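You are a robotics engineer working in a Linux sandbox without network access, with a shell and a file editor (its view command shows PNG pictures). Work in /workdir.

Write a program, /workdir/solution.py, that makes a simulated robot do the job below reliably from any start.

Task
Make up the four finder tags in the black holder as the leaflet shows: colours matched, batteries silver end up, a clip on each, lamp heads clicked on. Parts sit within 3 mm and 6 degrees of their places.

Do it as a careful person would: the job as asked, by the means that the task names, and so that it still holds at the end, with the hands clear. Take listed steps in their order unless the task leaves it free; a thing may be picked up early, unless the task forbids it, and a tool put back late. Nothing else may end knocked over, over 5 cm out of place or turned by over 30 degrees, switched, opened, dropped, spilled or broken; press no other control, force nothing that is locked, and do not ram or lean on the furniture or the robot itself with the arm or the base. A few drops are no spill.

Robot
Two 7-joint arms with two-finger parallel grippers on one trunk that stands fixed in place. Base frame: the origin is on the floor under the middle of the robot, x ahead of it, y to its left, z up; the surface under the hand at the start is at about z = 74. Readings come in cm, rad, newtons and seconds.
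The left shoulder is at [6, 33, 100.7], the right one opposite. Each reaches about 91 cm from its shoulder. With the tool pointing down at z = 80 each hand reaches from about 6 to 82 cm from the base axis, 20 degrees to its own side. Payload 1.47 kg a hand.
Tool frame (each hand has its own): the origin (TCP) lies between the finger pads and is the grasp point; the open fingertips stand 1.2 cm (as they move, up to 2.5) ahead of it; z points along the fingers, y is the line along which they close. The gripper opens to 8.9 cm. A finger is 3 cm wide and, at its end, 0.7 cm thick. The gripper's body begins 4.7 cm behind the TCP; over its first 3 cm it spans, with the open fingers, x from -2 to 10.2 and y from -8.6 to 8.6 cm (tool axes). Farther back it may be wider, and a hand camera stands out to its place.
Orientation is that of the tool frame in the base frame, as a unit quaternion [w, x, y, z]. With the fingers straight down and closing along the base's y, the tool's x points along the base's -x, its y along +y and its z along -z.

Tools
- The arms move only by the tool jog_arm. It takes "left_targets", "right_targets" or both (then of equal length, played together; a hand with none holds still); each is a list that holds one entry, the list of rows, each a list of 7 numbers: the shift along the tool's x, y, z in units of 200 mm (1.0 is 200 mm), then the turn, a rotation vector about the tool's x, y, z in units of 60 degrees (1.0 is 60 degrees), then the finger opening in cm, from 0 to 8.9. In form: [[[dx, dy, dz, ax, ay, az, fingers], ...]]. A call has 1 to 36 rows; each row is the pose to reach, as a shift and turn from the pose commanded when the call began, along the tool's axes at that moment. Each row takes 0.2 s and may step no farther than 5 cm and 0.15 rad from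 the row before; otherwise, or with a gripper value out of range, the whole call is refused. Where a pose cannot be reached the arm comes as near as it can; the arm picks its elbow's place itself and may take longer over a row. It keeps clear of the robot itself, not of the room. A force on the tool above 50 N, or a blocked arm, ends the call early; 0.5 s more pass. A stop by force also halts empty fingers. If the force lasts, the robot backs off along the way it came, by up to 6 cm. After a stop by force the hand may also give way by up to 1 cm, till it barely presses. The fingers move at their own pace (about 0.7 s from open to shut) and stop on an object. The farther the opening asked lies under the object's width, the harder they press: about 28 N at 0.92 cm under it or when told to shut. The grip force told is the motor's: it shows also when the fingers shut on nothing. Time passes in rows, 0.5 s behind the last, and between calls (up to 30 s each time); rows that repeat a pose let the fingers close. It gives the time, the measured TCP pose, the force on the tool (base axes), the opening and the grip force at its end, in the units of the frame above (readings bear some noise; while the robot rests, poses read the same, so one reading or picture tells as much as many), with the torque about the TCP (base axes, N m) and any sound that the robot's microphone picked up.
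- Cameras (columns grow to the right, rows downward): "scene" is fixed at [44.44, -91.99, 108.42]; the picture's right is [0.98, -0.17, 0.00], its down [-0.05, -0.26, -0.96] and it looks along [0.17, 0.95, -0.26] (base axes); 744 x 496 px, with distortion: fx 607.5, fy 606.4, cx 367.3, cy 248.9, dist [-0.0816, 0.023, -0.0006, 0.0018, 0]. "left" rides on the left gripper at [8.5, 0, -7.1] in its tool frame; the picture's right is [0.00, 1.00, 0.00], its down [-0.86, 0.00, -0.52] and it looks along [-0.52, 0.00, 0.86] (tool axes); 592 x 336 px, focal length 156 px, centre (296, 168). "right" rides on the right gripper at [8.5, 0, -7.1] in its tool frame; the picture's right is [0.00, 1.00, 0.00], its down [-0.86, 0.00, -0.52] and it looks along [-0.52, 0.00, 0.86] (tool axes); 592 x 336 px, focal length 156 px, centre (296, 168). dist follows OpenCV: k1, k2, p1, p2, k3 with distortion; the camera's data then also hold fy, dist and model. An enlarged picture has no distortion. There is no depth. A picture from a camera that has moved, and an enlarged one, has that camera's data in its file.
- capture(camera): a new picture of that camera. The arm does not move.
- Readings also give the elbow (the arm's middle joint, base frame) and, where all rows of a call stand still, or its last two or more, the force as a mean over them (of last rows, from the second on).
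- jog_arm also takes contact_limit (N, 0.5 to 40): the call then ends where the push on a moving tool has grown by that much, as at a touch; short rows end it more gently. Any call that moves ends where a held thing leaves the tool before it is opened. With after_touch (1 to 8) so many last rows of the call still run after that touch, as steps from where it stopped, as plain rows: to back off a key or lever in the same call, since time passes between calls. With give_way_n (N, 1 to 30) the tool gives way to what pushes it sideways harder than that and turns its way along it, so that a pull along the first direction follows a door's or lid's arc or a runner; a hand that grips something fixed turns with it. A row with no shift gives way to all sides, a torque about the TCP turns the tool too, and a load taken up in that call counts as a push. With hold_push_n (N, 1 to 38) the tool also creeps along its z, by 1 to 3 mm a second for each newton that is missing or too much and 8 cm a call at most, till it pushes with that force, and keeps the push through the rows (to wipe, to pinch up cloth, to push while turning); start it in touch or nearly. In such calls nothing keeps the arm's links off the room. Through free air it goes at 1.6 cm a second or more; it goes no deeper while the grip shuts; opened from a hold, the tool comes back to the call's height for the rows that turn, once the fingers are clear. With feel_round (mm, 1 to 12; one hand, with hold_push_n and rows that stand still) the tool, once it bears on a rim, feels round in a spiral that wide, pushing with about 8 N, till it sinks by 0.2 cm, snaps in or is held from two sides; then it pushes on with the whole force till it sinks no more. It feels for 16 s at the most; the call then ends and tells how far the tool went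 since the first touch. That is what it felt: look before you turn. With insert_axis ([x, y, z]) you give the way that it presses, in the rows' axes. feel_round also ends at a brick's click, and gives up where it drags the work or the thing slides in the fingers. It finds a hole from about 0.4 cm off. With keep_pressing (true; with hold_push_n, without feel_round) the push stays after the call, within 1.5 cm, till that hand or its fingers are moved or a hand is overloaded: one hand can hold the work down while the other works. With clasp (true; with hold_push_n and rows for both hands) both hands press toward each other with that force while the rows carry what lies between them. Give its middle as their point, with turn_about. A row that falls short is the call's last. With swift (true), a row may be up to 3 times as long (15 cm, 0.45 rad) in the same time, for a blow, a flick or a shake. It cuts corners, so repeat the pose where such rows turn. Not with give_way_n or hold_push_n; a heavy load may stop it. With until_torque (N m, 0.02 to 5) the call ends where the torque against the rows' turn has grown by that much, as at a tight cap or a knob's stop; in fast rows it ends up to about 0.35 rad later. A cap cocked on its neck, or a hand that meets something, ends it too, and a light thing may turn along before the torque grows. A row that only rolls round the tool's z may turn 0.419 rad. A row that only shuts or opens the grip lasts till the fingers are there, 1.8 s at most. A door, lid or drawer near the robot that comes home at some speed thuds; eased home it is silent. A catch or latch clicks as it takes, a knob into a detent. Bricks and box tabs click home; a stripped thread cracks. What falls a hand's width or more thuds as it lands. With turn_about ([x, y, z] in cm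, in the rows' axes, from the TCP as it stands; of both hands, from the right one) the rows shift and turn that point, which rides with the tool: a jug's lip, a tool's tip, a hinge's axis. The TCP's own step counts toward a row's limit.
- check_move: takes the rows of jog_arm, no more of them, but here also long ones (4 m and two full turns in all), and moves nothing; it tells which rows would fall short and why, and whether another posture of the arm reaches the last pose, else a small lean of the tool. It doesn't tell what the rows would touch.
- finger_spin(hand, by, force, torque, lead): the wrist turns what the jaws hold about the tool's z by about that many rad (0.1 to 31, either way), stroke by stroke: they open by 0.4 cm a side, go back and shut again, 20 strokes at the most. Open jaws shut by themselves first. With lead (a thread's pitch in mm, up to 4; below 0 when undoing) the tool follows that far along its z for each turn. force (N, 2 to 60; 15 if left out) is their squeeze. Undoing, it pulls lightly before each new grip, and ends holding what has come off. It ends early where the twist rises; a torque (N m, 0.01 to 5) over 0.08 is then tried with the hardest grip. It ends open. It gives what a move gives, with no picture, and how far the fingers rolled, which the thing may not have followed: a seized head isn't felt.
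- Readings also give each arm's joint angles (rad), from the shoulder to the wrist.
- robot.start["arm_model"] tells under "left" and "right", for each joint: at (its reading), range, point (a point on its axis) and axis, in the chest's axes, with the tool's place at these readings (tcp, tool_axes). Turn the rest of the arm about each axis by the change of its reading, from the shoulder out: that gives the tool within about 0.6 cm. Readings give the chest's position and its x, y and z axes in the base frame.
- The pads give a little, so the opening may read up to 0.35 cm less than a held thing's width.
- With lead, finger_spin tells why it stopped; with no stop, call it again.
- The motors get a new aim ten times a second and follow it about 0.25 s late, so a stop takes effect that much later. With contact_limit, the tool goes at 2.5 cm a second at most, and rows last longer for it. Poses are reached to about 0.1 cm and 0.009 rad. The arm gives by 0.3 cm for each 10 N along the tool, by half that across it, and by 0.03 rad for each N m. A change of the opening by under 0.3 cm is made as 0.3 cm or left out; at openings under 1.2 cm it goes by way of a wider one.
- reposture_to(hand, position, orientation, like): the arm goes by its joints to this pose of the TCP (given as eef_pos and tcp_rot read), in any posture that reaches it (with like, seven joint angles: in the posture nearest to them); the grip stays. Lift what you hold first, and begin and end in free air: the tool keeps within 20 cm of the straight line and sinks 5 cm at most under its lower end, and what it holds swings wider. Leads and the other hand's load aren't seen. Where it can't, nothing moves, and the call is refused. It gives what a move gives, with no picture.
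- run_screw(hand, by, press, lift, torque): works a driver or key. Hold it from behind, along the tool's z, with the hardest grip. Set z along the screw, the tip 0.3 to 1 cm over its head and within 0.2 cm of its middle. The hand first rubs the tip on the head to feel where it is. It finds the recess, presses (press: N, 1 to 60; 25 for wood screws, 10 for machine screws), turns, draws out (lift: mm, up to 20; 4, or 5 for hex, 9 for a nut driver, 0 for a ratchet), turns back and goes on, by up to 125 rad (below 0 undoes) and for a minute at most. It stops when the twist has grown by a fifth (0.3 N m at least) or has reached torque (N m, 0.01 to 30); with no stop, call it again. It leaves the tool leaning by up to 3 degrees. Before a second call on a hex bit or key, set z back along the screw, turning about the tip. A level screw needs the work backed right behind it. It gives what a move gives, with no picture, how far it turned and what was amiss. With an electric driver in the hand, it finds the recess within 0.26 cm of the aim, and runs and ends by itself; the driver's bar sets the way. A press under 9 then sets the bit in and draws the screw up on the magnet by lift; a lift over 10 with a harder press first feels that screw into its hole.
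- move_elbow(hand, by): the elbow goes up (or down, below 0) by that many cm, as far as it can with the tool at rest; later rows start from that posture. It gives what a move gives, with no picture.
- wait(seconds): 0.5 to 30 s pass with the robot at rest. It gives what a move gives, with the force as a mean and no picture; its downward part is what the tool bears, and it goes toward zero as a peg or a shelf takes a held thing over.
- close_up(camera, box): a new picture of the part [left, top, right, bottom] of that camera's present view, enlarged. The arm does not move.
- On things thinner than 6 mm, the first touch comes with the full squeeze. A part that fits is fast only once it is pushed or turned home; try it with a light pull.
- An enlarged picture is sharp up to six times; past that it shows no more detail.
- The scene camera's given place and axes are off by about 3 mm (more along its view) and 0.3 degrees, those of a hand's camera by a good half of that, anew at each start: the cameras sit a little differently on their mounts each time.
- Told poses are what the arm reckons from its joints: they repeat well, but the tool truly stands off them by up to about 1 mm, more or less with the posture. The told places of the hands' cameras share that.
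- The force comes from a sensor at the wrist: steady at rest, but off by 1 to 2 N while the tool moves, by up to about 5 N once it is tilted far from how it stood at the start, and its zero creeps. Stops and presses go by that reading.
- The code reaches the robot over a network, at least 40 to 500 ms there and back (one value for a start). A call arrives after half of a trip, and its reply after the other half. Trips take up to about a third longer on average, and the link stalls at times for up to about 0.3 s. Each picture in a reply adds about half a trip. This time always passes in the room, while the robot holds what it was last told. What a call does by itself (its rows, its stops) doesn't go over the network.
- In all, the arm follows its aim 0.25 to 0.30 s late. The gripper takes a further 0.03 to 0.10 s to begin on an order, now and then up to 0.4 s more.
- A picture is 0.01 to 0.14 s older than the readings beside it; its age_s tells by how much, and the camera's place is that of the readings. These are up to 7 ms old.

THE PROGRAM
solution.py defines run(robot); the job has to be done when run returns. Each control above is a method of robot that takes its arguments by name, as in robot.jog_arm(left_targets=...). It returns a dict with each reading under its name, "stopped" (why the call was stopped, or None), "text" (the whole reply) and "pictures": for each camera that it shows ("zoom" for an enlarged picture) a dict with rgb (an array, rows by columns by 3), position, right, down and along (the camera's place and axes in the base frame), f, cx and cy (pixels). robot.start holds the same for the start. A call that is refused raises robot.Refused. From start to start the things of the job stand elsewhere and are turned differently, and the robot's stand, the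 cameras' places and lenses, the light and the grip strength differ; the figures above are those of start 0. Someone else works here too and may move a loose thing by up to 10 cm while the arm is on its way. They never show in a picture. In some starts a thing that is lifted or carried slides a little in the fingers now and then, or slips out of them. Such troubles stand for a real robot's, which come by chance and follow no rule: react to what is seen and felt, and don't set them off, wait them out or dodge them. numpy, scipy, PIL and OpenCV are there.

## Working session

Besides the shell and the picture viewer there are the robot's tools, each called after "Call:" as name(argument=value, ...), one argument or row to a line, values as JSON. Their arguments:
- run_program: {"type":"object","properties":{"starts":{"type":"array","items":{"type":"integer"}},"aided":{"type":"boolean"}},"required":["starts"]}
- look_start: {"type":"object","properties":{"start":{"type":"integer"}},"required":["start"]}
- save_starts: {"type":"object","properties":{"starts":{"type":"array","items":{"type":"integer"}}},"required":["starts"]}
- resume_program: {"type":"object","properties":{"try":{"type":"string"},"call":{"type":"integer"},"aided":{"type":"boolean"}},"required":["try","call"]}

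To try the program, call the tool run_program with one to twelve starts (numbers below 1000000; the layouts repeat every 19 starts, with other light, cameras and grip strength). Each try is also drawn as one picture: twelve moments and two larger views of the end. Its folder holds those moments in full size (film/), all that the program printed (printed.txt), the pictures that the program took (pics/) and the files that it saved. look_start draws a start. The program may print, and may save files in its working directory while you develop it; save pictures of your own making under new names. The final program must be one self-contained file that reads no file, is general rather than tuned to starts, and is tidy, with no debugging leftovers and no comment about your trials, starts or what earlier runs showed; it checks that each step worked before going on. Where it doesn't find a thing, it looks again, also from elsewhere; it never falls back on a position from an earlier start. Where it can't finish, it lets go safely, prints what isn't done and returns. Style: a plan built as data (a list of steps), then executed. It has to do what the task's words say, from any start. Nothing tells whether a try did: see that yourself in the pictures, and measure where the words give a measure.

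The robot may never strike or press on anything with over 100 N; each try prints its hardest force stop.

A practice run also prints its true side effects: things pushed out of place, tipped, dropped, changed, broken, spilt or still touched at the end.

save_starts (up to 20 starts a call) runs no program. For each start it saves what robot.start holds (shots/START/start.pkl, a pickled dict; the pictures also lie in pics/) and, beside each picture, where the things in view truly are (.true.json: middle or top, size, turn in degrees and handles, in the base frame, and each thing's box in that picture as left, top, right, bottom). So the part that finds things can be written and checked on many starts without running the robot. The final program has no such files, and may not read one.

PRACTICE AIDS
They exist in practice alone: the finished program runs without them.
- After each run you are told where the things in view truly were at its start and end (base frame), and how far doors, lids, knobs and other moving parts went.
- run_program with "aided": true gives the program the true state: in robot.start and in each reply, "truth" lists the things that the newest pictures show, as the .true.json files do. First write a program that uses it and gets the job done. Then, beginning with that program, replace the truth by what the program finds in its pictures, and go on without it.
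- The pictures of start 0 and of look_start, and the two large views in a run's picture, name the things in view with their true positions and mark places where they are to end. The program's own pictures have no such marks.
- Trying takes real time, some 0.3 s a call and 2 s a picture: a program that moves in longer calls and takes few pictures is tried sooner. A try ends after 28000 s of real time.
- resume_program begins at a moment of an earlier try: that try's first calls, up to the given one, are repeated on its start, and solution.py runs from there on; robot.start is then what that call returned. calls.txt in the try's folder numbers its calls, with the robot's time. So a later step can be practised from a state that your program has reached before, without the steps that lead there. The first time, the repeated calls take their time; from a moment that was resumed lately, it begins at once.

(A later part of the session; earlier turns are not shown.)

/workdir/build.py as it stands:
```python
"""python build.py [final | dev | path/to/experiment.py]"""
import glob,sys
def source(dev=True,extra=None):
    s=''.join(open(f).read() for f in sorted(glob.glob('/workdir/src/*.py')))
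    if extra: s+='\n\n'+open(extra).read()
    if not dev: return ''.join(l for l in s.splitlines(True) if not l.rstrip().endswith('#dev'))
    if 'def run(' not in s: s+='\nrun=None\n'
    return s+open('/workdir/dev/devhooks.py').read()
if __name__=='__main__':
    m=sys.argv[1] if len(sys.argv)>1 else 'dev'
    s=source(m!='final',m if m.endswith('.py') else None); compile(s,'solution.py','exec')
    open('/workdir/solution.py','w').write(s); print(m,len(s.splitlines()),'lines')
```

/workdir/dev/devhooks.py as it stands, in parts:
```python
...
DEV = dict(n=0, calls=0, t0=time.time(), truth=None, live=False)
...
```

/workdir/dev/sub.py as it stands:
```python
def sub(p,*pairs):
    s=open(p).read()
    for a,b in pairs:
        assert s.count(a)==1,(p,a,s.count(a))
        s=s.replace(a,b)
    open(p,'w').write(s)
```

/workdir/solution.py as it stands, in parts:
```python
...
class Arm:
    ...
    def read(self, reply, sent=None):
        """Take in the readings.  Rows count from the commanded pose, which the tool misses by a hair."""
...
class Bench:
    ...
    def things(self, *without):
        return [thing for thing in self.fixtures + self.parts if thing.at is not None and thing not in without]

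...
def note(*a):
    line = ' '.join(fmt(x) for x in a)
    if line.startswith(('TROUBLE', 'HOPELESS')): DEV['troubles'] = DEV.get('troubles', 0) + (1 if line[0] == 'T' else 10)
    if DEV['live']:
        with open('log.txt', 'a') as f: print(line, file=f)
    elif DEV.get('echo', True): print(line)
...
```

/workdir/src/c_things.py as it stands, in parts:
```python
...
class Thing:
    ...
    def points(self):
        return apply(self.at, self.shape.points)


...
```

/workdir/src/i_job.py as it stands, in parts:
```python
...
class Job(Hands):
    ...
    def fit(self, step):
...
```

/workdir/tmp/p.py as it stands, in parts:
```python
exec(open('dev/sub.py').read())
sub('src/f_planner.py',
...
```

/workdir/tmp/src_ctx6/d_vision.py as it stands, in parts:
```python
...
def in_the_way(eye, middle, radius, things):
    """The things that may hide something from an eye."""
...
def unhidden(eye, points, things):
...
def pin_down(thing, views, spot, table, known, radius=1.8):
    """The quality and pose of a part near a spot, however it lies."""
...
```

```bash
cd /workdir && cat src/h_hands.py
```

```text
# ---------------------------------------------------------------- taking and fitting parts

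HOVER, SQUEEZE = 4.5, 0.95
FIRM_PUSH, LONGEST_TURN = 30, 60 * DEG
SEATED = (0.15, 0.15, 0.06, 0.03, 0.03, 0.15)
PECKS = ((0, 0), (0, 0), (1, 0), (-1, 0), (0, 1), (0, -1), (2, 0), (-2, 0),
         (1, 1), (-1, -1), (1, -1), (-1, 1), (3, 0), (-3, 0), (2, 1), (-2, -1), (2, -1), (-2, 1), (0, 2), (0, -2))


def faces_handily(shape, at):
    """A lying part is best taken with its top away from the robot, a level clip with its tail toward it."""
    if abs(at[2, 2]) < 0.99:
        return at[0, 2] >= 0.45 * np.hypot(*at[:2, 2])
    return shape is not CLIP or at[0, 0] < 0.1


class Hands(Bench):
    """What the hands do with a part."""

    def fitted(self, kind, colour):
        return next((part for part in self.parts if part.shape is kind.shape and part.tag == colour), None)

    def seat(self, kind, colour):
        """The thing that takes a part, and the part's final pose in that thing's frame."""
        if kind is BARRELS:
            return self.holder, pose((0, HOLE_PLACES[colour], HOLE_FLOOR))
        barrel = self.fitted(BARRELS, colour)
        if kind is CLIPS:
            return barrel, pose(BARREL_SHOULDER * EZ, turn(EZ * np.pi))
        return barrel, pose((BARREL_FLOOR if kind is BATTERIES else BARREL_SHOULDER + RING_HEIGHT) * EZ)

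    def release_pose(self, kind, colour):
        """Where a part is let go; a battery slides the last stretch down its barrel."""
        base, place = self.seat(kind, colour)
        return base.at @ (pose((BARREL_TOP - kind.mouth) * EZ) if kind is BATTERIES else place)

    def terrain_round(self, part, at, *without):
        """The terrain for a hand on a part at a pose; it stays outside what a clip or head slips over."""
        inner = [other for other in self.parts if other.tag and other.at is not None and other.shape is not CLIP
                 and part.shape in (CLIP, HEAD) and np.linalg.norm((other.at - at)[:2, 3]) < 0.8]
        return self.terrain(part, *inner, *without)

    def arm_costs(self):
        return {arm: 0.5 * (arm is not self.arm) for arm in self.arms}

    def options(self, part, *without, breadth=4000, terrain=None):
        return pick_options(part, terrain or self.terrain_round(part, part.at, *without), self.arm_costs(), breadth)

    # ---- taking

    def track(self, part, tool):
        """Check a part's pose from where the hand is; returns the tool pose that goes with it."""
        view = self.arm.view(box_round(part.middle, part.shape.radius + 0.6))
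        at, support, count = fit([part.shape], [view], part.at, (0.3, 0.3, 0.06, 0.025, 0.025, 0.2), 0.2, self.things(part))
        note("track", part.name, support, count, apply(at, part.shape.middle) - part.middle, gap(at, part.at)[1] / DEG)  #dev
        if support < 0.4 or not same_pose(part.shape, at, part.at, 0.6, 12 * DEG):
            part.doubted = True
            raise Trouble(f"the {part.name} does not lie as it did")
        moved = at @ inverse(part.at) @ tool
        part.at = at
        return shifted(moved, max(tool[2, 3] - 0.03 - moved[2, 3], 0) * EZ)

    def pick(self, move):
        arm, part, width = move.arm, move.part, move.grip.width
        self.use(arm)
        arm.width = width + move.slack
        self.travel(shifted(move.tool, HOVER * EZ))
        self.review()
        tool = self.track(part, move.tool)
        arm.go(shifted(tool, (HOVER - 0.5) * EZ))
        arm.follow(arm.line([shifted(tool, 0.6 * EZ)], 0.5) + arm.line_from(shifted(tool, 0.6 * EZ), [tool], 0.2),
                   contact_limit=6)
        if gap(arm.tool, tool)[0] > 0.3:
            part.doubted = True
            raise Trouble(f"the fingers met something beside the {part.name}")
        tool = self.track(part, tool)
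        aside = (tool[:3, 3] - arm.tool[:3, 3]) @ tool[:3, 1]
        if abs(aside) > 0.06:
            arm.go(shifted(arm.tool, aside * tool[:3, 1]), pace=0.3)
        arm.set_fingers(width - SQUEEZE)
        held = inverse(arm.tool) @ part.at
        held = shifted(held, (apply(move.grip.part, part.shape.middle) - apply(held, part.shape.middle))[1] * EY)
        self.load, part.at, part.sure = Load(part, held, width), None, False
        if not width - 0.6 < arm.opening < width + 0.3:
            part.doubted = True
            self.let_go()
            raise Trouble(f"the fingers did not close on the {part.name} as they should")
        self.measure_load()

    def holds(self):
        return self.arm.opening > self.load.width - 0.6

    def load_box(self):
        part, at, _ = self.load
        return box_round(apply(self.arm.tool @ at, part.shape.middle), part.shape.radius + 0.5)

    def measure_load(self, view=None, thorough=False):
        """Find how the held part sits in the fingers now; returns whether it was seen well."""
        part, at, width = self.load
        if not self.holds():
            raise Trouble(f"the {part.name} has slipped out of the fingers")
        view = view or self.arm.view(self.load_box())
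        found = fit_held(part.shape, view, at, self.things(), thorough)
        note("load", part.name, found.support, found.count, apply(found.at, part.shape.middle) - apply(at, part.shape.middle), turn_vector(found.at[:3, :3] @ at[:3, :3].T) / DEG, held_truth(view, part, found.at))  #dev
        if found.support > 0.45:
            self.load = Load(part, found.at, width)
        return found.support > 0.45

    def let_go(self):
        """Open the fingers a little and go straight up."""
        arm, (part, at, width) = self.arm, self.load
        part.at, self.load = arm.tool @ at, None
        arm.set_fingers(max(width, arm.opening) + 0.8)
        arm.go(shifted(arm.tool, 1.5 * EZ), shifted(arm.tool, 5.5 * EZ), pace=1.2, loosely=True)

    # ---- putting aside

    def free_places(self, part, rests=None, height=0.05):
        """Poses in which to let a part go over a free stretch of the table; its first two rests are the handy ones."""
        ground = self.ground
        room = ground.room(self.things(part))[::10, ::10]
        spots = ground.corner + np.dstack([*np.meshgrid(*map(np.arange, room.shape[::-1])), 0 * room])
        scores = np.minimum(room, 6) - 0.04 * np.linalg.norm(spots - apply(self.holder.at, (-18, 0, 0)), axis=2)
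        handy = [at for rest in rests or RESTS[part.shape][:2] for at in headings(part.shape, rest, 30 * DEG)
                 if faces_handily(part.shape, at)]
        places = []
        for _ in range(3):
            spot = spots[np.unravel_index(scores.argmax(), scores.shape)]
            scores[np.linalg.norm(spots - spot, axis=2) < 9] = -9
            places += [spun(part.shape, shifted(at, spot + height * EZ), 30) for at in handy]
        return np.concatenate(places)

    def put_aside(self, goals):
        """Put the held part down at one of the goals, or else just as it hangs from the hand.

        It is let go a little above the table if the fingers are in the way.
        """
        arm, (part, at, width), terrain = self.arm, self.load, self.terrain()
        hanging = self.free_places(part, [resting(part.shape, at[2, :3])])
        for places, raised in itertools.product((goals, hanging), (0, 0.3, 0.8, 1.6)):
            cost, index = best_setting(arm, at, width, places + pose(raised * EZ) - np.eye(4), terrain)
            if np.isfinite(cost):
                break
        else:
            raise Trouble(f"there is no way to put the {part.name} down")
        self.travel(shifted(places[index] @ inverse(at), (2.5 + raised) * EZ))
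        self.measure_load(thorough=True)
        tool = places[index] @ inverse(self.load.at)
        lowest = apply(tool, hand_points(round(arm.opening, 1)))[:, 2].min()
        tool = shifted(tool, max(self.ground.level + 0.2 - lowest, 0) * EZ)
        arm.go(shifted(tool, 1.2 * EZ), pace=1.0)
        arm.follow(arm.line([tool], 0.15), contact_limit=4)
        part.asides += 1
        part.doubted = True
        self.let_go()

    def push(self, move):
        """Slide a part that the fingers can't get round into the open."""
        arm, part = move.arm, move.part
        self.use(arm)
        arm.width = 0
        self.travel(shifted(move.tool, HOVER * EZ))
        self.review()
        part.asides += 1
        part.sure, part.doubted = False, True
        arm.follow(arm.line([move.tool], 0.3), contact_limit=4)
        if gap(arm.tool, move.tool)[0] < 0.5:
            arm.nudge(move.shift, 0.25, contact_limit=5)
            part.at = shifted(part.at, (arm.tool - move.tool)[:3, 3] * (1, 1, 0) - 0.5 * unit(move.shift))
            arm.nudge(-0.6 * unit(move.shift))
        arm.go(shifted(arm.tool, 6 * EZ), pace=1.2, loosely=True)

    # ---- fitting

    def stand_off(self, tool, base, mouth):
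        """A tool pose near the given one that shows the base clearly, and the held part against the bare table."""
        part, at, width = self.load
        back = unit(np.cross(tool[:3, 1], EZ))
        poses = np.array([shifted(tool, up * EZ + away * back + side * tool[:3, 1])
                          for up, away, side in itertools.product((0, 3), (5, 0, -3, -6, -9), (0, -5, 5))])
        poses[:, 2, 3] += np.maximum(self.terrain().lift(poses, self.carried()), 0)
        costs = self.arm.chain.solve(poses)[1] + 0.1 * np.linalg.norm(poses[:, :3, 3] - tool[:3, 3], axis=1)
        for k, at_tool in enumerate(poses):
            eye, load = (at_tool @ self.arm.mount)[:3, 3], Thing("load", part.shape, at=at_tool @ at)
            hand = Thing("hand", hand_shape(round(width, 1)), at=at_tool)
            edges = apply(base.at, base.shape.edges(apply(inverse(base.at), eye))[0])
            edges = edges[np.linalg.norm(edges - mouth, axis=1) < 4.5]
            costs[k] += 6 * (1 - unhidden(eye, edges, [hand, load] + in_the_way(eye, mouth, 3, self.things(base))).mean())
            rays = load.points[::17] - eye
            behind = eye + rays * ((self.ground.level - eye[2]) / np.minimum(rays[:, 2:], -0.1))
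            bare = self.ground.bare[self.ground.cells(behind)] & unhidden(eye, behind, [self.holder])
            costs[k] += 2.5 * (1 - bare.mean()) + 2 * angle_between(eye - mouth, EZ)
        note("  stand off", poses[costs.argmin()][:3, 3] - tool[:3, 3], costs.min())  #dev
        return poses[costs.argmin()]

    def measure_base(self, base, view, least):
        """Find where the holder or a barrel stands, as this camera sees it from here; returns whether it does."""
        part, at, _ = self.load
        others = self.things(base) + [Thing("load", part.shape, at=view.tool @ at)]
        found = fit_closely(base, view, SEATED[:3] + (0.002, 0.002, 0.003) if base is self.holder else SEATED, others)
        note("base", base.name, found.support, found.count, apply(found.at, base.shape.middle) - base.middle, found.at[:2, 2] / DEG)  #dev
        if found.support < least or found.count < 25:
            return False
        base.at, base.seen_from = found.at if base is self.holder else self.upright(found.at), view.eye
        return True

    def upright(self, at):
        """A barrel's pose, turned about its axis so that it faces as the holder does."""
        return pose(at[:3, 3], frame(at[:3, 2], self.holder.at[:3, 0]))

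    def best_spin(self, kind, colour, inertia):
        """How a held part is best turned about its axis when it is fitted."""
        part, at, width = self.load
        goal = self.release_pose(kind, colour)
        goals = spun(kind.shape, goal)
        cost, index = best_setting(self.arm, at, width, goals, self.terrain_round(part, goal), inertia)
        note("  setting", cost, index)  #dev
        if not np.isfinite(cost):
            raise Trouble(f"the {part.name} can't be fitted as it is held")
        return inverse(goal) @ goals[index]

    def insert(self, kind, colour):
        """Bring the held part over its seat, feel it in and let go."""
        arm, part, base = self.arm, self.load.part, self.seat(kind, colour)[0]
        goal = self.release_pose(kind, colour) @ self.best_spin(kind, colour, 0.1)
        mouth, clear = apply(goal, kind.mouth * EZ), kind.mouth + kind.overhang + 1
        self.travel(self.stand_off(shifted(goal @ inverse(self.load.at), clear * EZ), base, mouth))
        if not self.measure_load(thorough=True):
            raise Trouble(f"it is not clear how the {part.name} is held")
        if not self.measure_base(base, arm.view(box_round(mouth - 1.5 * EZ, 4.5 if kind is BARRELS else 3.2)), 0.45):
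            base.doubted = True
            raise Trouble(f"the {base.name} is not where it was")
        spin = self.best_spin(kind, colour, 1.5)
        goal = self.release_pose(kind, colour) @ spin
        tool = goal @ inverse(self.load.at)
        self.travel(shifted(tool, clear * goal[:3, 2]))
        if arm.follow(arm.line([shifted(tool, (kind.mouth + 0.4) * goal[:3, 2])], 0.2), contact_limit=4):
            arm.nudge(0.4 * goal[:3, 2])
        arm.snapped, rims = False, []
        for offset in PECKS:
            rim = max(rims, default=kind.mouth - 0.1)
            short = self.peck(kind, colour, spin, offset, np.clip(kind.mouth - rim, -0.3, 0.5))
            if short < min(rim - 0.3, 0.45):
                break
            rims.append(short)
            arm.nudge(max(kind.mouth + 0.35 - short, 0.3) * goal[:3, 2], 0.2)
        else:
            raise Trouble(f"the {part.name} did not go in")
        part.tag = colour
        self.let_go()
        part.clicked = kind is HEADS and arm.snapped

    def peck(self, kind, colour, spin, offset, deeper):
        """Aim anew from just over the seat, and try it lightly; returns how far short of its place the part stops.

        offset is a trial shift along and across the line of sight, in units of the part's play.
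        A seat whose rim is felt deeper than it was seen also lies farther along the line of sight.
        """
        arm, part, base = self.arm, self.load.part, self.seat(kind, colour)[0]
        mouth = apply(self.release_pose(kind, colour), kind.mouth * EZ)
        view = arm.view(np.vstack([self.load_box(), box_round(mouth - EZ, 2.5)]))
        if not self.measure_load(view):
            raise Trouble(f"it is not clear how the {part.name} is held")
        self.measure_base(base, view, 0.6)
        goal = self.release_pose(kind, colour) @ spin
        axes = frame(goal[:3, 2], mouth - base.seen_from)
        farther = deeper * np.tan(min(angle_between(base.seen_from - mouth, axes[:, 2]), 35 * DEG))
        axis, aside = axes[:, 2], axes[:, :2] @ (kind.play * np.array(offset) + (farther, 0))
        tool = shifted(goal @ inverse(self.load.at), aside)

        def short():
            return (arm.tool - tool)[:3, 3] @ axis

        arm.align(shifted(tool, max(short(), kind.mouth + 0.3) * axis), axis)
        note("  start error", offset, (arm.tool - tool)[:3, 3] @ axes, gap(arm.tool, tool)[1] / DEG)  #dev
        beyond = 0 if kind is BATTERIES else 0.35
        arm.nudge(-(short() + beyond) * axis, 0.1, contact_limit=kind.touch)
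        note("  short", (arm.tool - tool)[:3, 3] @ axes)  #dev
        if 0.3 < short() < kind.mouth - 0.45:
            arm.nudge(-(short() + beyond) * axis, 0.1, contact_limit=10)
            note("  short after push", (arm.tool - tool)[:3, 3] @ axes)  #dev
        if not self.holds():
            raise Trouble(f"the {part.name} has slipped out of the fingers")
        return short()

    def press_pose(self, head):
        """An arm, and the tool pose at which its shut fingertips touch the top of a head."""
        top, tools, costs = apply(head.at, HEAD_TOP * EZ), [], []
        for angle, lean in itertools.product(np.arange(0, 360, 30) * DEG, np.array([0, 12, -12, 24, -24, 36]) * DEG):
            rotation = frame(-EZ, heading(angle)) @ turn(EY * lean)
            lower_edge = -np.sign(round(rotation[2, 0], 3))
            tools.append(pose(top - rotation @ (lower_edge, 0, tip_reach(0)), rotation))
            costs.append(8 * abs(lean))
        tools = np.array(tools)
        raised = tools + pose(EZ) - np.eye(4)
        costs += self.terrain().cost(raised, hand_points(0))
        totals = np.array([costs + arm.chain.solve(raised)[1] + 1.5 * (arm is not self.arm) for arm in self.arms])
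        side, best = np.unravel_index(totals.argmin(), totals.shape)
        if not np.isfinite(totals[side, best]):
            raise OutOfReach(f"the {head.name} can't be pressed from above")
        return self.arms[side], tools[best]

    def click(self, head):
        """Press a head from above with the shut fingertips, ever harder till it snaps home."""
        arm, touching = self.press_pose(head)
        self.use(arm)
        arm.width, arm.snapped = 0, False
        self.travel(shifted(touching, EZ))
        unloaded = arm.force[2]
        arm.nudge(-1.8 * EZ, 0.15, contact_limit=3)
        for _ in range(20):
            head.clicked = arm.snapped or arm.force[2] - unloaded > FIRM_PUSH
            height = arm.tool[2, 3] - touching[2, 3]
            if head.clicked or height < -0.8:
                break
            arm.follow([shifted(touching, (height - 0.35) * EZ)] * 2)
        note("  pressed down", arm.snapped, arm.force, (arm.tool - touching)[:3, 3], touching)  #dev
        arm.go(shifted(arm.tool, 6 * EZ), pace=1.0, loosely=True)

    def twist(self, clip):
        """By how much a clip at this pose is turned from having its tail over the colour patch."""
        tail = -clip[:3, 0] @ self.holder.at[:3, :3]
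        return np.arctan2(tail[1], tail[0])

    def straighten(self, clip):
        """Turn a fitted clip round its barrel's neck, or the whole tag once its head is on."""
        part = self.fitted(HEADS, clip.tag) or clip
        terrain = self.terrain_round(part, part.at)

        def turned(tool, at):
            return turned_about(tool, at[:3, 3], -np.clip(self.twist(at), -LONGEST_TURN, LONGEST_TURN) * EZ)

        def cost(move):
            end = turned(move.tool, clip.at)[None]
            return move.cost + terrain.cost(end, hand_points(3.4))[0] + move.arm.chain.solve(end)[1][0]

        moves = [move for move in self.options(part) if move.grip.part[2, 2] < -0.6 and not move.grip.rough]
        if not moves:
            raise OutOfReach("a clip can't be straightened")
        self.pick(min(moves[:40], key=cost))
        arm = self.arm
        end = turned(arm.aim, arm.tool @ self.load.at if part is clip else clip.at)
        arm.follow(arm.line([end], 0.5), contact_limit=15)
        self.let_go()
```

```bash
cd /workdir && cat src/i_job.py; cat dev/devhooks.py
```

```text
# ---------------------------------------------------------------- the job

EASY, HARD, DEAREST = 5.0, 9.0, 22.0
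MOST_TWIST = 3.5 * DEG
MOST_ASIDES, ROUNDS = 7, 24
Step = namedtuple("Step", "action kind colour patient", defaults=(None, None, True))


class Later(Exception):
    """A step is best left till others have made room."""


class Hopeless(Exception):
    """Trying a step again will not help."""


class Job(Hands):
    """The steps of the job.  An action does the next thing that its step needs, and tells whether it is done."""

    # ---- choosing what to take, and how

    def loose(self, kind, colour):
        """The parts that would do for a tag; the table is searched till there is one."""
        for shift in SURVEY_SHIFTS + (None,):
            parts = [part for part in self.parts if part.shape is kind.shape and part.at is not None
                     and not part.tag and part.colour in (None, colour)]
            if parts:
                return parts
            if shift:
                self.survey(shift)
        raise Hopeless(f"no {kind.name} for the {colour} tag is to be seen")

    def choose(self, kind, colour, patient):
        """The next move for a step, and whether it fits the part or only puts one aside."""
        goal = self.release_pose(kind, colour)
        parts = sorted(self.loose(kind, colour), key=lambda part: gap(part.at, goal)[0] - 100 * part.sure)
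        best, options = None, {}
        for part in parts:
            options[part] = self.options(part, breadth=900 if patient else 4000)
            best = self.fitting(part, options[part], goal, best.cost if best else DEAREST) or best
            if best and best.cost < EASY:
                return best, True
        note("  not easy", best and best.cost, [len(o) and round(float(o[0].cost), 1) for o in options.values()])  #dev
        if patient:
            raise Later()
        aside = None
        for part in parts:
            limit = aside.cost if aside else best.cost - 4 if best else DEAREST
            move = self.aside(part, options[part], limit, anyhow=not best)
            if move and (not best or self.cost_after(move, goal) < best.cost - 2):
                aside = move
        cost = (aside or best).cost if aside or best else DEAREST
        if cost > HARD:
            aside = self.clear_round(parts, goal, cost - 3) or self.push_free(parts, cost - HARD) or aside
        if not (aside or best):
            for part in parts:
                part.doubted = True
            raise Trouble(f"there is no way to take a {kind.name} for the {colour} tag")
        return (aside, False) if aside else (best, True)

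    def fitting(self, part, options, goal, limit):
        """The best move by which a part is fitted straight away."""
        exact = [move for move in options if not move.grip.rough]
        return best_move(exact, spun(part.shape, goal), self.terrain_round(part, goal), limit)

    def aside(self, part, options, limit, anyhow=False):
        """The best move that lays a part down handily.

        If anyhow, it may also be let go early, turned only part of the way, or just taken to where there is room.
        """
        if not options or part.asides >= MOST_ASIDES:
            return None
        ways = [(None, 0.05, 0)]
        if anyhow:
            ways += [(None, 0.8, 3), ([resting(part.shape, -part.at[2, :3])], 0.05, 6 + 3 * part.asides)]
            ways += [(RESTS[CLIP][:5], height, 4 + 3 * height) for height in (0.8, 1.6) if part.shape is CLIP]
        best = None
        for rests, height, extra in ways:
            move = best_move(options, self.free_places(part, rests, height), self.terrain(part), limit - extra)
            if move:
                best, limit = move, move.cost + extra
        return best

    def cost_after(self, move, goal):
        """What it will cost to bring a part to its goal once a move has put it aside."""
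        part = move.part
        index = best_setting(move.arm, move.grip.part, move.grip.width, move.goals, self.terrain(part))[1]
        laid = Thing(part.name, part.shape, part.colour, move.goals[index])
        then = self.fitting(part, self.options(laid, part), goal, DEAREST)
        return then.cost if then else DEAREST

    def neighbours(self, point, radius):
        """The loose parts round a point, the nearest first."""
        distances = {part: np.linalg.norm((part.middle - point)[:2]) for part in self.parts
                     if part.at is not None and not part.tag and part.shape is not BATTERY}
        return sorted((part for part in distances if distances[part] < radius), key=distances.get)

    def clear_round(self, parts, goal, limit):
        """A move that takes away a loose part, if one of these could then be had for less than limit."""
        for part in parts:
            near = [other for other in self.neighbours(part.middle, 8) if other is not part]
            freed = self.options(part, *near) if near else []
            if self.fitting(part, freed, goal, limit) or self.aside(part, freed, limit):
                for other in near:
                    move = self.aside(other, self.options(other), limit)
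                    if move:
                        return move
        return None

    def push_free(self, parts, limit):
        """A push that brings one of these parts into the open, if it costs less than limit."""
        pushes = [best_push(part, self.things(part), self.ground, self.arm_costs())
                  for part in parts if part.asides < MOST_ASIDES]
        return min((push for push in pushes if push and push.cost < limit), key=lambda push: push.cost, default=None)

    def clear_hole(self, colour, patient):
        """A move that takes away a clip or a head which a tag in this hole would box in."""
        tags = {other: Thing("tag", TAG_ROOM, at=self.holder.at @ pose(HOLE_PLACES[other] * EY))
                for other in COLOURS if other == colour or self.fitted(BARRELS, other)}
        barrels = [part for part in self.parts if part.shape is BARREL]
        for part in self.neighbours(tags[colour].middle, 8):
            if part.shape is not BARREL:
                terrain = Terrain(self.ground, self.things(part, *barrels) + list(tags.values()))
                later = self.aside(part, self.options(part, terrain=terrain), DEAREST)
                cost = later.cost if later else DEAREST
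                note("  near the hole", part.name, cost)  #dev
                move = self.aside(part, self.options(part), cost - 1.5) if cost > EASY else None
                if move:
                    return move
                if not later and patient:
                    raise Later()
        return None

    # ---- checking

    def verify(self, part, view=None):
        """See that a fitted part sits as it should, and mend what can be mended in place."""
        kind, colour = KINDS[part.shape], part.tag
        base, place = self.seat(kind, colour)
        part.at = home = base.at @ place
        part.sure, others = False, self.things(part)

        def is_home(quality, at):
            off = (at - home)[:3, 3] if kind is CLIPS else apply(at, part.shape.middle) - part.middle
            note("verify", part.name, quality, off, self.twist(at) / DEG if kind is CLIPS else "")  #dev
            return quality > 0.42 and np.hypot(*off[:2]) < 0.45 and abs(off[2]) < (0.9 if kind is BATTERIES else 0.45)

        def is_twisted(at):
            return kind is CLIPS and abs(self.twist(at)) > MOST_TWIST * (1.3 if self.fitted(HEADS, colour) else 1)

        def measure(views, heights):
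            starts = [shifted(home, up * EZ) for up in heights]
            quality, at = best_fit(part, views, starts, (0.15, 0.15, 0.2, 0.03, 0.03, 0.2), 0.2, others)
            return find_tail(part, views, at, others) if kind is CLIPS else (quality, at, True)

        quality, at, plain = measure([view or self.arm.view(box_round(part.middle, part.shape.radius + 1))], [0])
        if not (is_home(quality, at) and plain) or is_twisted(at):
            views = self.close_views(part.middle, part.shape.radius + 2, part, slants=(40, 30, 50, 15))
            quality, at, _ = measure(views, np.arange(0, kind.mouth + 0.8, 0.35))
            if not is_home(quality, at):
                fault = f"the {kind.name} does not sit in the {colour} tag"
                if any(other.clicked for other in self.parts if other.tag == colour):
                    raise Hopeless(fault)
                quality, at = max((quality, at), pin_down(part, views, part.middle, part.points[:, 2].min() - 0.3, others),
                                  key=lambda item: item[0])
                for other in self.parts:
                    if other is part or (kind is BARRELS and other.tag == colour):
                        self.lose(other)
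                if quality > 0.45:
                    part.at, part.sure = at, True
                raise Trouble(fault)
        part.at = self.upright(at) if kind is BARRELS else at
        part.sure = part.clicked if kind is HEADS else not is_twisted(at)
        if not part.sure:
            part.mends += 1
            if part.mends > 6:
                raise Hopeless(f"the {kind.name} of the {colour} tag can't be set right")
            (self.click if kind is HEADS else self.straighten)(part)

    # ---- after trouble

    def recover(self):
        """Free the hand, and learn how things lie now."""
        if self.load:
            self.free_hand()
        if self.holder.doubted:
            self.holder.doubted = self.ground.charted = False
            self.survey()
        for part in self.parts:
            doubted, part.doubted = part.doubted and part.at is not None, False
            if doubted and part.tag:
                self.verify(part)
            elif doubted:
                self.inspect(part)
        self.find_lost()

    def free_hand(self):
        arm, (part, at, width) = self.arm, self.load
        arm.follow([arm.tool] * 2)
        if part.tag:
            self.let_go()
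        elif self.holds():
            arm.go(shifted(arm.tool, 3 * EZ), pace=0.5, loosely=True)
            self.put_aside(self.free_places(part))
        else:
            fell, kind, self.load = arm.tool @ at, KINDS[part.shape], None
            arm.set_fingers(width + 0.8)
            arm.go(shifted(arm.tool, 4 * EZ), loosely=True)
            part.last_seen = fell[:3, 3]
            for colour in [part.colour] if part.colour else COLOURS:
                if self.ready(kind, colour) and not self.fitted(kind, colour) \
                        and np.linalg.norm((fell - self.release_pose(kind, colour))[:2, 3]) < 1.5:
                    part.tag = colour
                    self.verify(part)

    # ---- the actions

    def look_round(self, step):
        if self.holder.at is None:
            self.arm = None
            for arm in self.arms:
                self.park(arm)
            self.find_holder()
            self.ground = Ground(self.holder)
        self.survey()
        return True

    def ready(self, kind, colour):
        """Whether a tag is ready for a part: a head shuts it for good, so all else must be there first."""
        before = {BARREL: [], HEAD: [BARRELS, BATTERIES, CLIPS]}.get(kind.shape, [BARRELS])
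        return self.holder.at is not None and all(self.fitted(other, colour) for other in before)

    def fit(self, step):
        kind, colour = step.kind, step.colour
        if not self.ready(kind, colour):
            raise Hopeless(f"the {colour} tag is not ready for its {kind.name}")
        part = self.fitted(kind, colour)
        if part:
            self.verify(part)
            return part.sure
        move = self.clear_hole(colour, step.patient) if kind is BARRELS else None
        move, fits = (move, False) if move else self.choose(kind, colour, step.patient)
        if move.part.shape is CLIP and not move.part.sure:
            self.inspect(move.part)
            return False
        if isinstance(move, Push):
            note("PUSH", colour, move.part.name, move.arm.side, move.cost, move.tool, move.shift)  #dev
            self.push(move)
            return False
        note("MOVE", colour, move.part.name, move.arm.side, "fit" if fits else "aside", move.cost, move.tool, "lean", np.degrees(np.arctan2(move.grip.part[0, 2], -move.grip.part[2, 2])), move.slack, "spin", np.degrees(np.arcsin(move.grip.part[1, 0])))  #dev
        self.pick(move)
        if fits:
            self.insert(kind, colour)
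        else:
            self.put_aside(move.goals)
        return False

    def check(self, step):
        """Look at a tag that should be made up as far as a kind of part, and make good what it lacks."""
        kinds = list(KINDS.values())
        kinds = kinds[:kinds.index(step.kind) + 1]
        for kind in kinds:
            if not self.fitted(kind, step.colour):
                self.fit(Step(Job.fit, kind, step.colour, patient=False))
                return False
        shown = [self.fitted(kind, step.colour) for kind in kinds[-2:]]
        clip = self.fitted(CLIPS, step.colour)
        self.look_from(*self.viewpoint(clip.middle, 19.5, (40, 30, 50, 15), clip))
        view = self.arm.view(np.vstack([box_round(part.middle, part.shape.radius + 0.5) for part in shown]))
        for part in shown:
            self.verify(part, view)
            if not part.sure:
                return False
        return True

    def carry_out(self, step):
        troubles = []
        for _ in range(ROUNDS):
            try:
                self.recover()
                if step.action(self, step):
                    return
            except (Later, Hopeless):
                raise
            except Exception as trouble:
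                note("TROUBLE", trouble, "" if isinstance(trouble, Trouble) else "BUG " + traceback.format_exc())  #dev
                troubles.append(str(trouble)[:100])
                if troubles.count(troubles[-1]) > 4:
                    raise Hopeless(troubles[-1]) from trouble
                print(f"{troubles[-1]}; trying again")
        raise Hopeless("a step went wrong too often")

    def withdraw(self):
        """Put down what is still held, and take the hands away from the work."""
            if self.load:
                self.free_hand()
        with contextlib.suppress(Trouble, self.robot.Refused):
            if self.load:
                self.arm.nudge(-30 * EZ, 0.5, contact_limit=4)
                self.let_go()
            if self.arm:
                self.rise()
                self.look_from(*self.viewpoint(self.holder.middle, 38, (25, 12, 38)))

    def report(self):
        lacking = [f"{kind.name} of the {colour} tag" for colour in COLOURS for kind in KINDS.values()
                   if not (self.fitted(kind, colour) and self.fitted(kind, colour).sure)]
        print("Not done: " + ", ".join(lacking) if lacking else "All four tags are made up.")


PLAN = ([Step(Job.look_round)]
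        + [Step(Job.fit, kind, colour) for kind in (BARRELS, BATTERIES, CLIPS) for colour in COLOURS]
        + [Step(Job.check, CLIPS, colour) for colour in COLOURS]
        + [Step(Job.fit, HEADS, colour) for colour in COLOURS]
        + [Step(Job.check, HEADS, colour) for colour in COLOURS])


def execute(job, plan):
    """Carry out the steps in order; one that is put off goes behind the others of its stage."""
    steps = list(plan)
    while steps:
        step = steps.pop(0)
        try:
            job.carry_out(step)
        except Later:
            stage = sum(other.action is step.action and other.kind is step.kind for other in steps)
            steps.insert(stage, step._replace(patient=False))
        except Hopeless as reason:
            note("HOPELESS", reason)  #dev
            print(reason)


def run(robot):
    job = Job(robot)
    DEV['job'] = job  #dev
    try:
        execute(job, PLAN)
    finally:
        job.withdraw()
        job.report()


# ---------------------------------------------------------------- development hooks
import pickle, time, os, traceback
DEV = dict(n=0, calls=0, t0=time.time(), truth=None, live=False)
def fmt(a):
    if isinstance(a, np.ndarray):
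        if a.shape == (4, 4): return fmt(a[:3, 3]) + 'z' + fmt(a[:3, 2]) + 'x' + fmt(a[:3, 0])
        return '[' + ' '.join('%.3f' % v if abs(v) < 10 else '%.2f' % v for v in a.ravel()) + ']'
    if isinstance(a, (float, np.floating)): return '%.3f' % a
    return str(a)
def note(*a):
    line = ' '.join(fmt(x) for x in a)
    if line.startswith(('TROUBLE', 'HOPELESS')): DEV['troubles'] = DEV.get('troubles', 0) + (1 if line[0] == 'T' else 10)
    if DEV['live']:
        with open('log.txt', 'a') as f: print(line, file=f)
    elif DEV.get('echo', True): print(line)
def keep(view, picture, arm):
    view.number = DEV['n']; DEV['n'] += 1
    if DEV['live']:
        pickle.dump(dict(picture=picture, mount=arm.mount, opening=arm.opening, tint=arm.tint, side=arm.side, truth=DEV['truth'], state=state()), open('v%03d.pkl' % view.number, 'wb'))
        note('   view', view.number, 'f', int(view.focal))
def state():
    j = DEV.get('job')
    return j and dict(at=[t.at for t in j.fixtures + j.parts], tag=[t.tag for t in j.fixtures + j.parts], extra=[{k: v for k, v in t.__dict__.items() if k not in ('shape', 'at', 'tag')} for t in j.fixtures + j.parts], load=j.load and (j.parts.index(j.load.part), j.load.at, j.load.width))
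def restore(robot, n):
    """A job in the state it had at view n of the resumed try."""
    job = Job(robot); DEV['job'] = job; run = '/workdir/runs/' + RESUME
    for k in range(n + 1):
        d = pickle.load(open('%s/v%03d.pkl' % (run, k), 'rb')); arm = job.arms[d['side'] == 'right']
        arm.mount, arm.tint = d['mount'], d['tint']; arm.calibrated = not np.allclose(arm.mount, MOUNT)
    st = d['state']; job.arm = arm
    for t, at, tag in zip(job.fixtures + job.parts, st['at'], st['tag']): t.at, t.tag = at, tag
    for t, ex in zip(job.fixtures + job.parts, st.get('extra', ())): t.__dict__.update(ex)
    for a in job.arms: a.read(robot.now); a.width = a.opening
    if st['load']: job.load = Load(job.parts[st['load'][0]], *st['load'][1:]); arm.width = job.load.width - SQUEEZE
    job.ground = Ground(job.holder)
    if os.path.exists(run + '/ground.npz'): job.ground.__dict__.update(np.load(run + '/ground.npz')); job.ground.charted = True; keep_ground(job.ground)
    return job
def keep_ground(g):
    if DEV['live']: np.savez_compressed('ground.npz', top=g.top, bare=g.bare, clutter=g.clutter, corner=g.corner)
def held_truth(view, part, at):
    w = view.tool @ at; p = part.shape.points @ w[:3, :3].T + w[:3, 3]; c = apply(w, part.shape.middle)
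    ts = [t for t in DEV['truth'] or () if t['name'].endswith(KINDS[part.shape].name)]
    if not ts: return ''
    t = min(ts, key=lambda t: np.linalg.norm(t['centre'] - c))
    return 'true-est(tool) ' + fmt((t['centre'] - c) @ view.tool[:3, :3]) + ' tilt %s vs %.1f' % (t['tilt'], np.degrees(np.arccos(np.clip(w[2, 2], -1, 1))))
class Guard(BaseException): pass
class Logged:
    def __init__(s, robot):
        s.robot = robot; s.start = robot.start; s.Refused = robot.Refused; DEV['live'] = True; DEV['truth'] = robot.start.get('truth')
        pickle.dump(robot.start, open('start.pkl', 'wb'))
    @classmethod
    def resumed(cls, robot, run):
        s = cls(robot); s.now = robot.start; s.start = pickle.load(open('/workdir/runs/%s/start.pkl' % run, 'rb')); pickle.dump(s.start, open('start.pkl', 'wb')); return s
    def __getattr__(s, name):
        def call(**kw):
            DEV['calls'] += 1
            if DEV['calls'] == 1150 or (DEV.get('troubles', 0) > 9 and not DEV.get('cut')): DEV['cut'] = True; raise Guard()
            r = getattr(s.robot, name)(**kw)
            if r.get('truth'): DEV['truth'] = r['truth']
            if name not in ('capture', 'close_up', 'check_move'):
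                h = kw.get('hand') or ('left' if 'left_targets' in kw else 'right')
                rows = kw.get(h + '_targets', [[]])[0]
                extra = [l for l in r['text'].split('\n') if not l.startswith(('left_', 'right_', 'chest', 'time', 'truth', 'left joints', 'right joints'))]
                note('   #%d' % DEV['calls'], name[:3], h[0], len(rows), {k: v for k, v in kw.items() if k not in ('hand', 'position', 'orientation', 'like') and 'targets' not in k} or '', 't', r['time'], r[h + '_eef_pos'], 'w', r[h + '_opening'], 'g', r[h + '_grip_force'], 'F', r[h + '_contact_force'], 'q', np.round(r[h + '_joint angles'], 2).tolist(), r['stopped'] or '', ' | '.join(extra)[:300])
            return r
        return call
_run = run
def run(robot):
    try: _run(Logged.resumed(robot, globals()['RESUME']) if 'RESUME' in globals() else Logged(robot))
    except Guard: print('cut by the dev guard')
    finally: note('real seconds', time.time() - DEV['t0'], 'cpu', time.process_time())
```

```bash
cd /workdir && cp -r src tmp/src_ctx7 && python - <<'E'
import build,re,ast,collections
s=build.source(False)
for i,l in enumerate(s.splitlines(),1):
    if len(l)>120: print(i,len(l),l)
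t=ast.parse(s)
defs=set()
for n in ast.walk(t):
    if isinstance(n,(ast.FunctionDef,ast.ClassDef)): defs.add(n.name)
    if isinstance(n,ast.Name) and isinstance(n.ctx,ast.Store): defs.add(n.id)
    if isinstance(n,ast.Attribute) and isinstance(n.ctx,ast.Store): defs.add(n.attr)
uses=collections.Counter()
for n in ast.walk(t):
    if isinstance(n,ast.Name) and isinstance(n.ctx,ast.Load): uses[n.id]+=1
    if isinstance(n,ast.Attribute) and isinstance(n.ctx,ast.Load): uses[n.attr]+=1
print('unused',[d for d in defs if not uses[d]])
# unused locals / args per function
for f in ast.walk(t):
    if isinstance(f,ast.FunctionDef):
        st={n.id for n in ast.walk(f) if isinstance(n,ast.Name) and isinstance(n.ctx,ast.Store)}|{a.arg for a in f.args.args}
        ld={n.id for n in ast.walk(f) if isinstance(n,ast.Name) and isinstance(n.ctx,ast.Load)}
        u=st-ld-{'_','self'}
        if u: print(f.name,u)
print(re.findall(r'note\(|DEV|keep\(|truth|open\(',s))
E
python -m pyflakes --version; python -m pycodestyle --version
```

```text
386 122             ((-6, -12, -22), (12, 12, -29)), ((7.0, -1.5, -6.2), (10.6, 1.5, -9.8)), ((3.5, -1.0, -8.3), (8, 1.0, -12.5))]
781 121         scores += list(clear @ share / (share.sum() + 1e-6) - 0.04 * np.linalg.norm(shifts, axis=1) - 0.001 * abs(swing))
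1727 124         at, support, count = fit([part.shape], [view], part.at, (0.3, 0.3, 0.06, 0.025, 0.025, 0.2), 0.2, self.things(part))
1859 122             costs[k] += 6 * (1 - unhidden(eye, edges, [hand, load] + in_the_way(eye, mouth, 3, self.things(base))).mean())
2171 123                 quality, at = max((quality, at), pin_down(part, views, part.middle, part.points[:, 2].min() - 0.3, others),
unused ['__init__', 'run', '_']
edges {'eye'}
chart {'total'}
track {'count'}
look_round {'step'}
[]
python3.13: No module named pyflakes
python3.13: No module named pycodestyle
```

```bash
cd /workdir && python - <<'E'
exec(open('dev/sub.py').read())
sub('src/c_things.py',("""            ((-6, -12, -22), (12, 12, -29)), ((7.0, -1.5, -6.2), (10.6, 1.5, -9.8)), ((3.5, -1.0, -8.3), (8, 1.0, -12.5))]
""","""            ((-6, -12, -22), (12, 12, -29)), ((7.0, -1.5, -6.2), (10.6, 1.5, -9.8)),
            ((3.5, -1.0, -8.3), (8, 1.0, -12.5))]
"""))
sub('src/d_vision.py',("""        scores += list(clear @ share / (share.sum() + 1e-6) - 0.04 * np.linalg.norm(shifts, axis=1) - 0.001 * abs(swing))
""","""        unlikely = 0.04 * np.linalg.norm(shifts, axis=1) + 0.001 * abs(swing)
        scores += list(clear @ share / (share.sum() + 1e-6) - unlikely)
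"""))
sub('src/h_hands.py',("""        at, support, count = fit([part.shape], [view], part.at, (0.3, 0.3, 0.06, 0.025, 0.025, 0.2), 0.2, self.things(part))
        note("track", part.name, support, count, apply""","""        at, support, _ = fit([part.shape], [view], part.at, UNMOVED, 0.2, self.things(part))
        note("track", part.name, support, apply"""),
("""SEATED = (0.15, 0.15, 0.06, 0.03, 0.03, 0.15)
""","""UNMOVED = (0.3, 0.3, 0.06, 0.025, 0.025, 0.2)
SEATED = (0.15, 0.15, 0.06, 0.03, 0.03, 0.15)
"""),
("""            costs[k] += 6 * (1 - unhidden(eye, edges, [hand, load] + in_the_way(eye, mouth, 3, self.things(base))).mean())
""","""            hiders = [hand, load] + in_the_way(eye, mouth, 3, self.things(base))
            costs[k] += 6 * (1 - unhidden(eye, edges, hiders).mean())
"""))
sub('src/i_job.py',("""                quality, at = max((quality, at), pin_down(part, views, part.middle, part.points[:, 2].min() - 0.3, others),
                                  key=lambda item: item[0])
""","""                cocked = pin_down(part, views, part.middle, part.points[:, 2].min() - 0.3, others)
                quality, at = max((quality, at), cocked, key=lambda item: item[0])
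"""))
E
python build.py final && awk 'length>120' solution.py; grep -n '#' solution.py | grep -v -- '----' ; grep -n 'DEV\|note(\|pickle\|open(' solution.py
```

```text
final 2347 lines
1226:# A part meets the rim of its seat when it is mouth short of where it is let go, and is clear of the
1227:# seat overhang higher up.  It goes in if it is off by no more than play, and is lowered with touch N.
```

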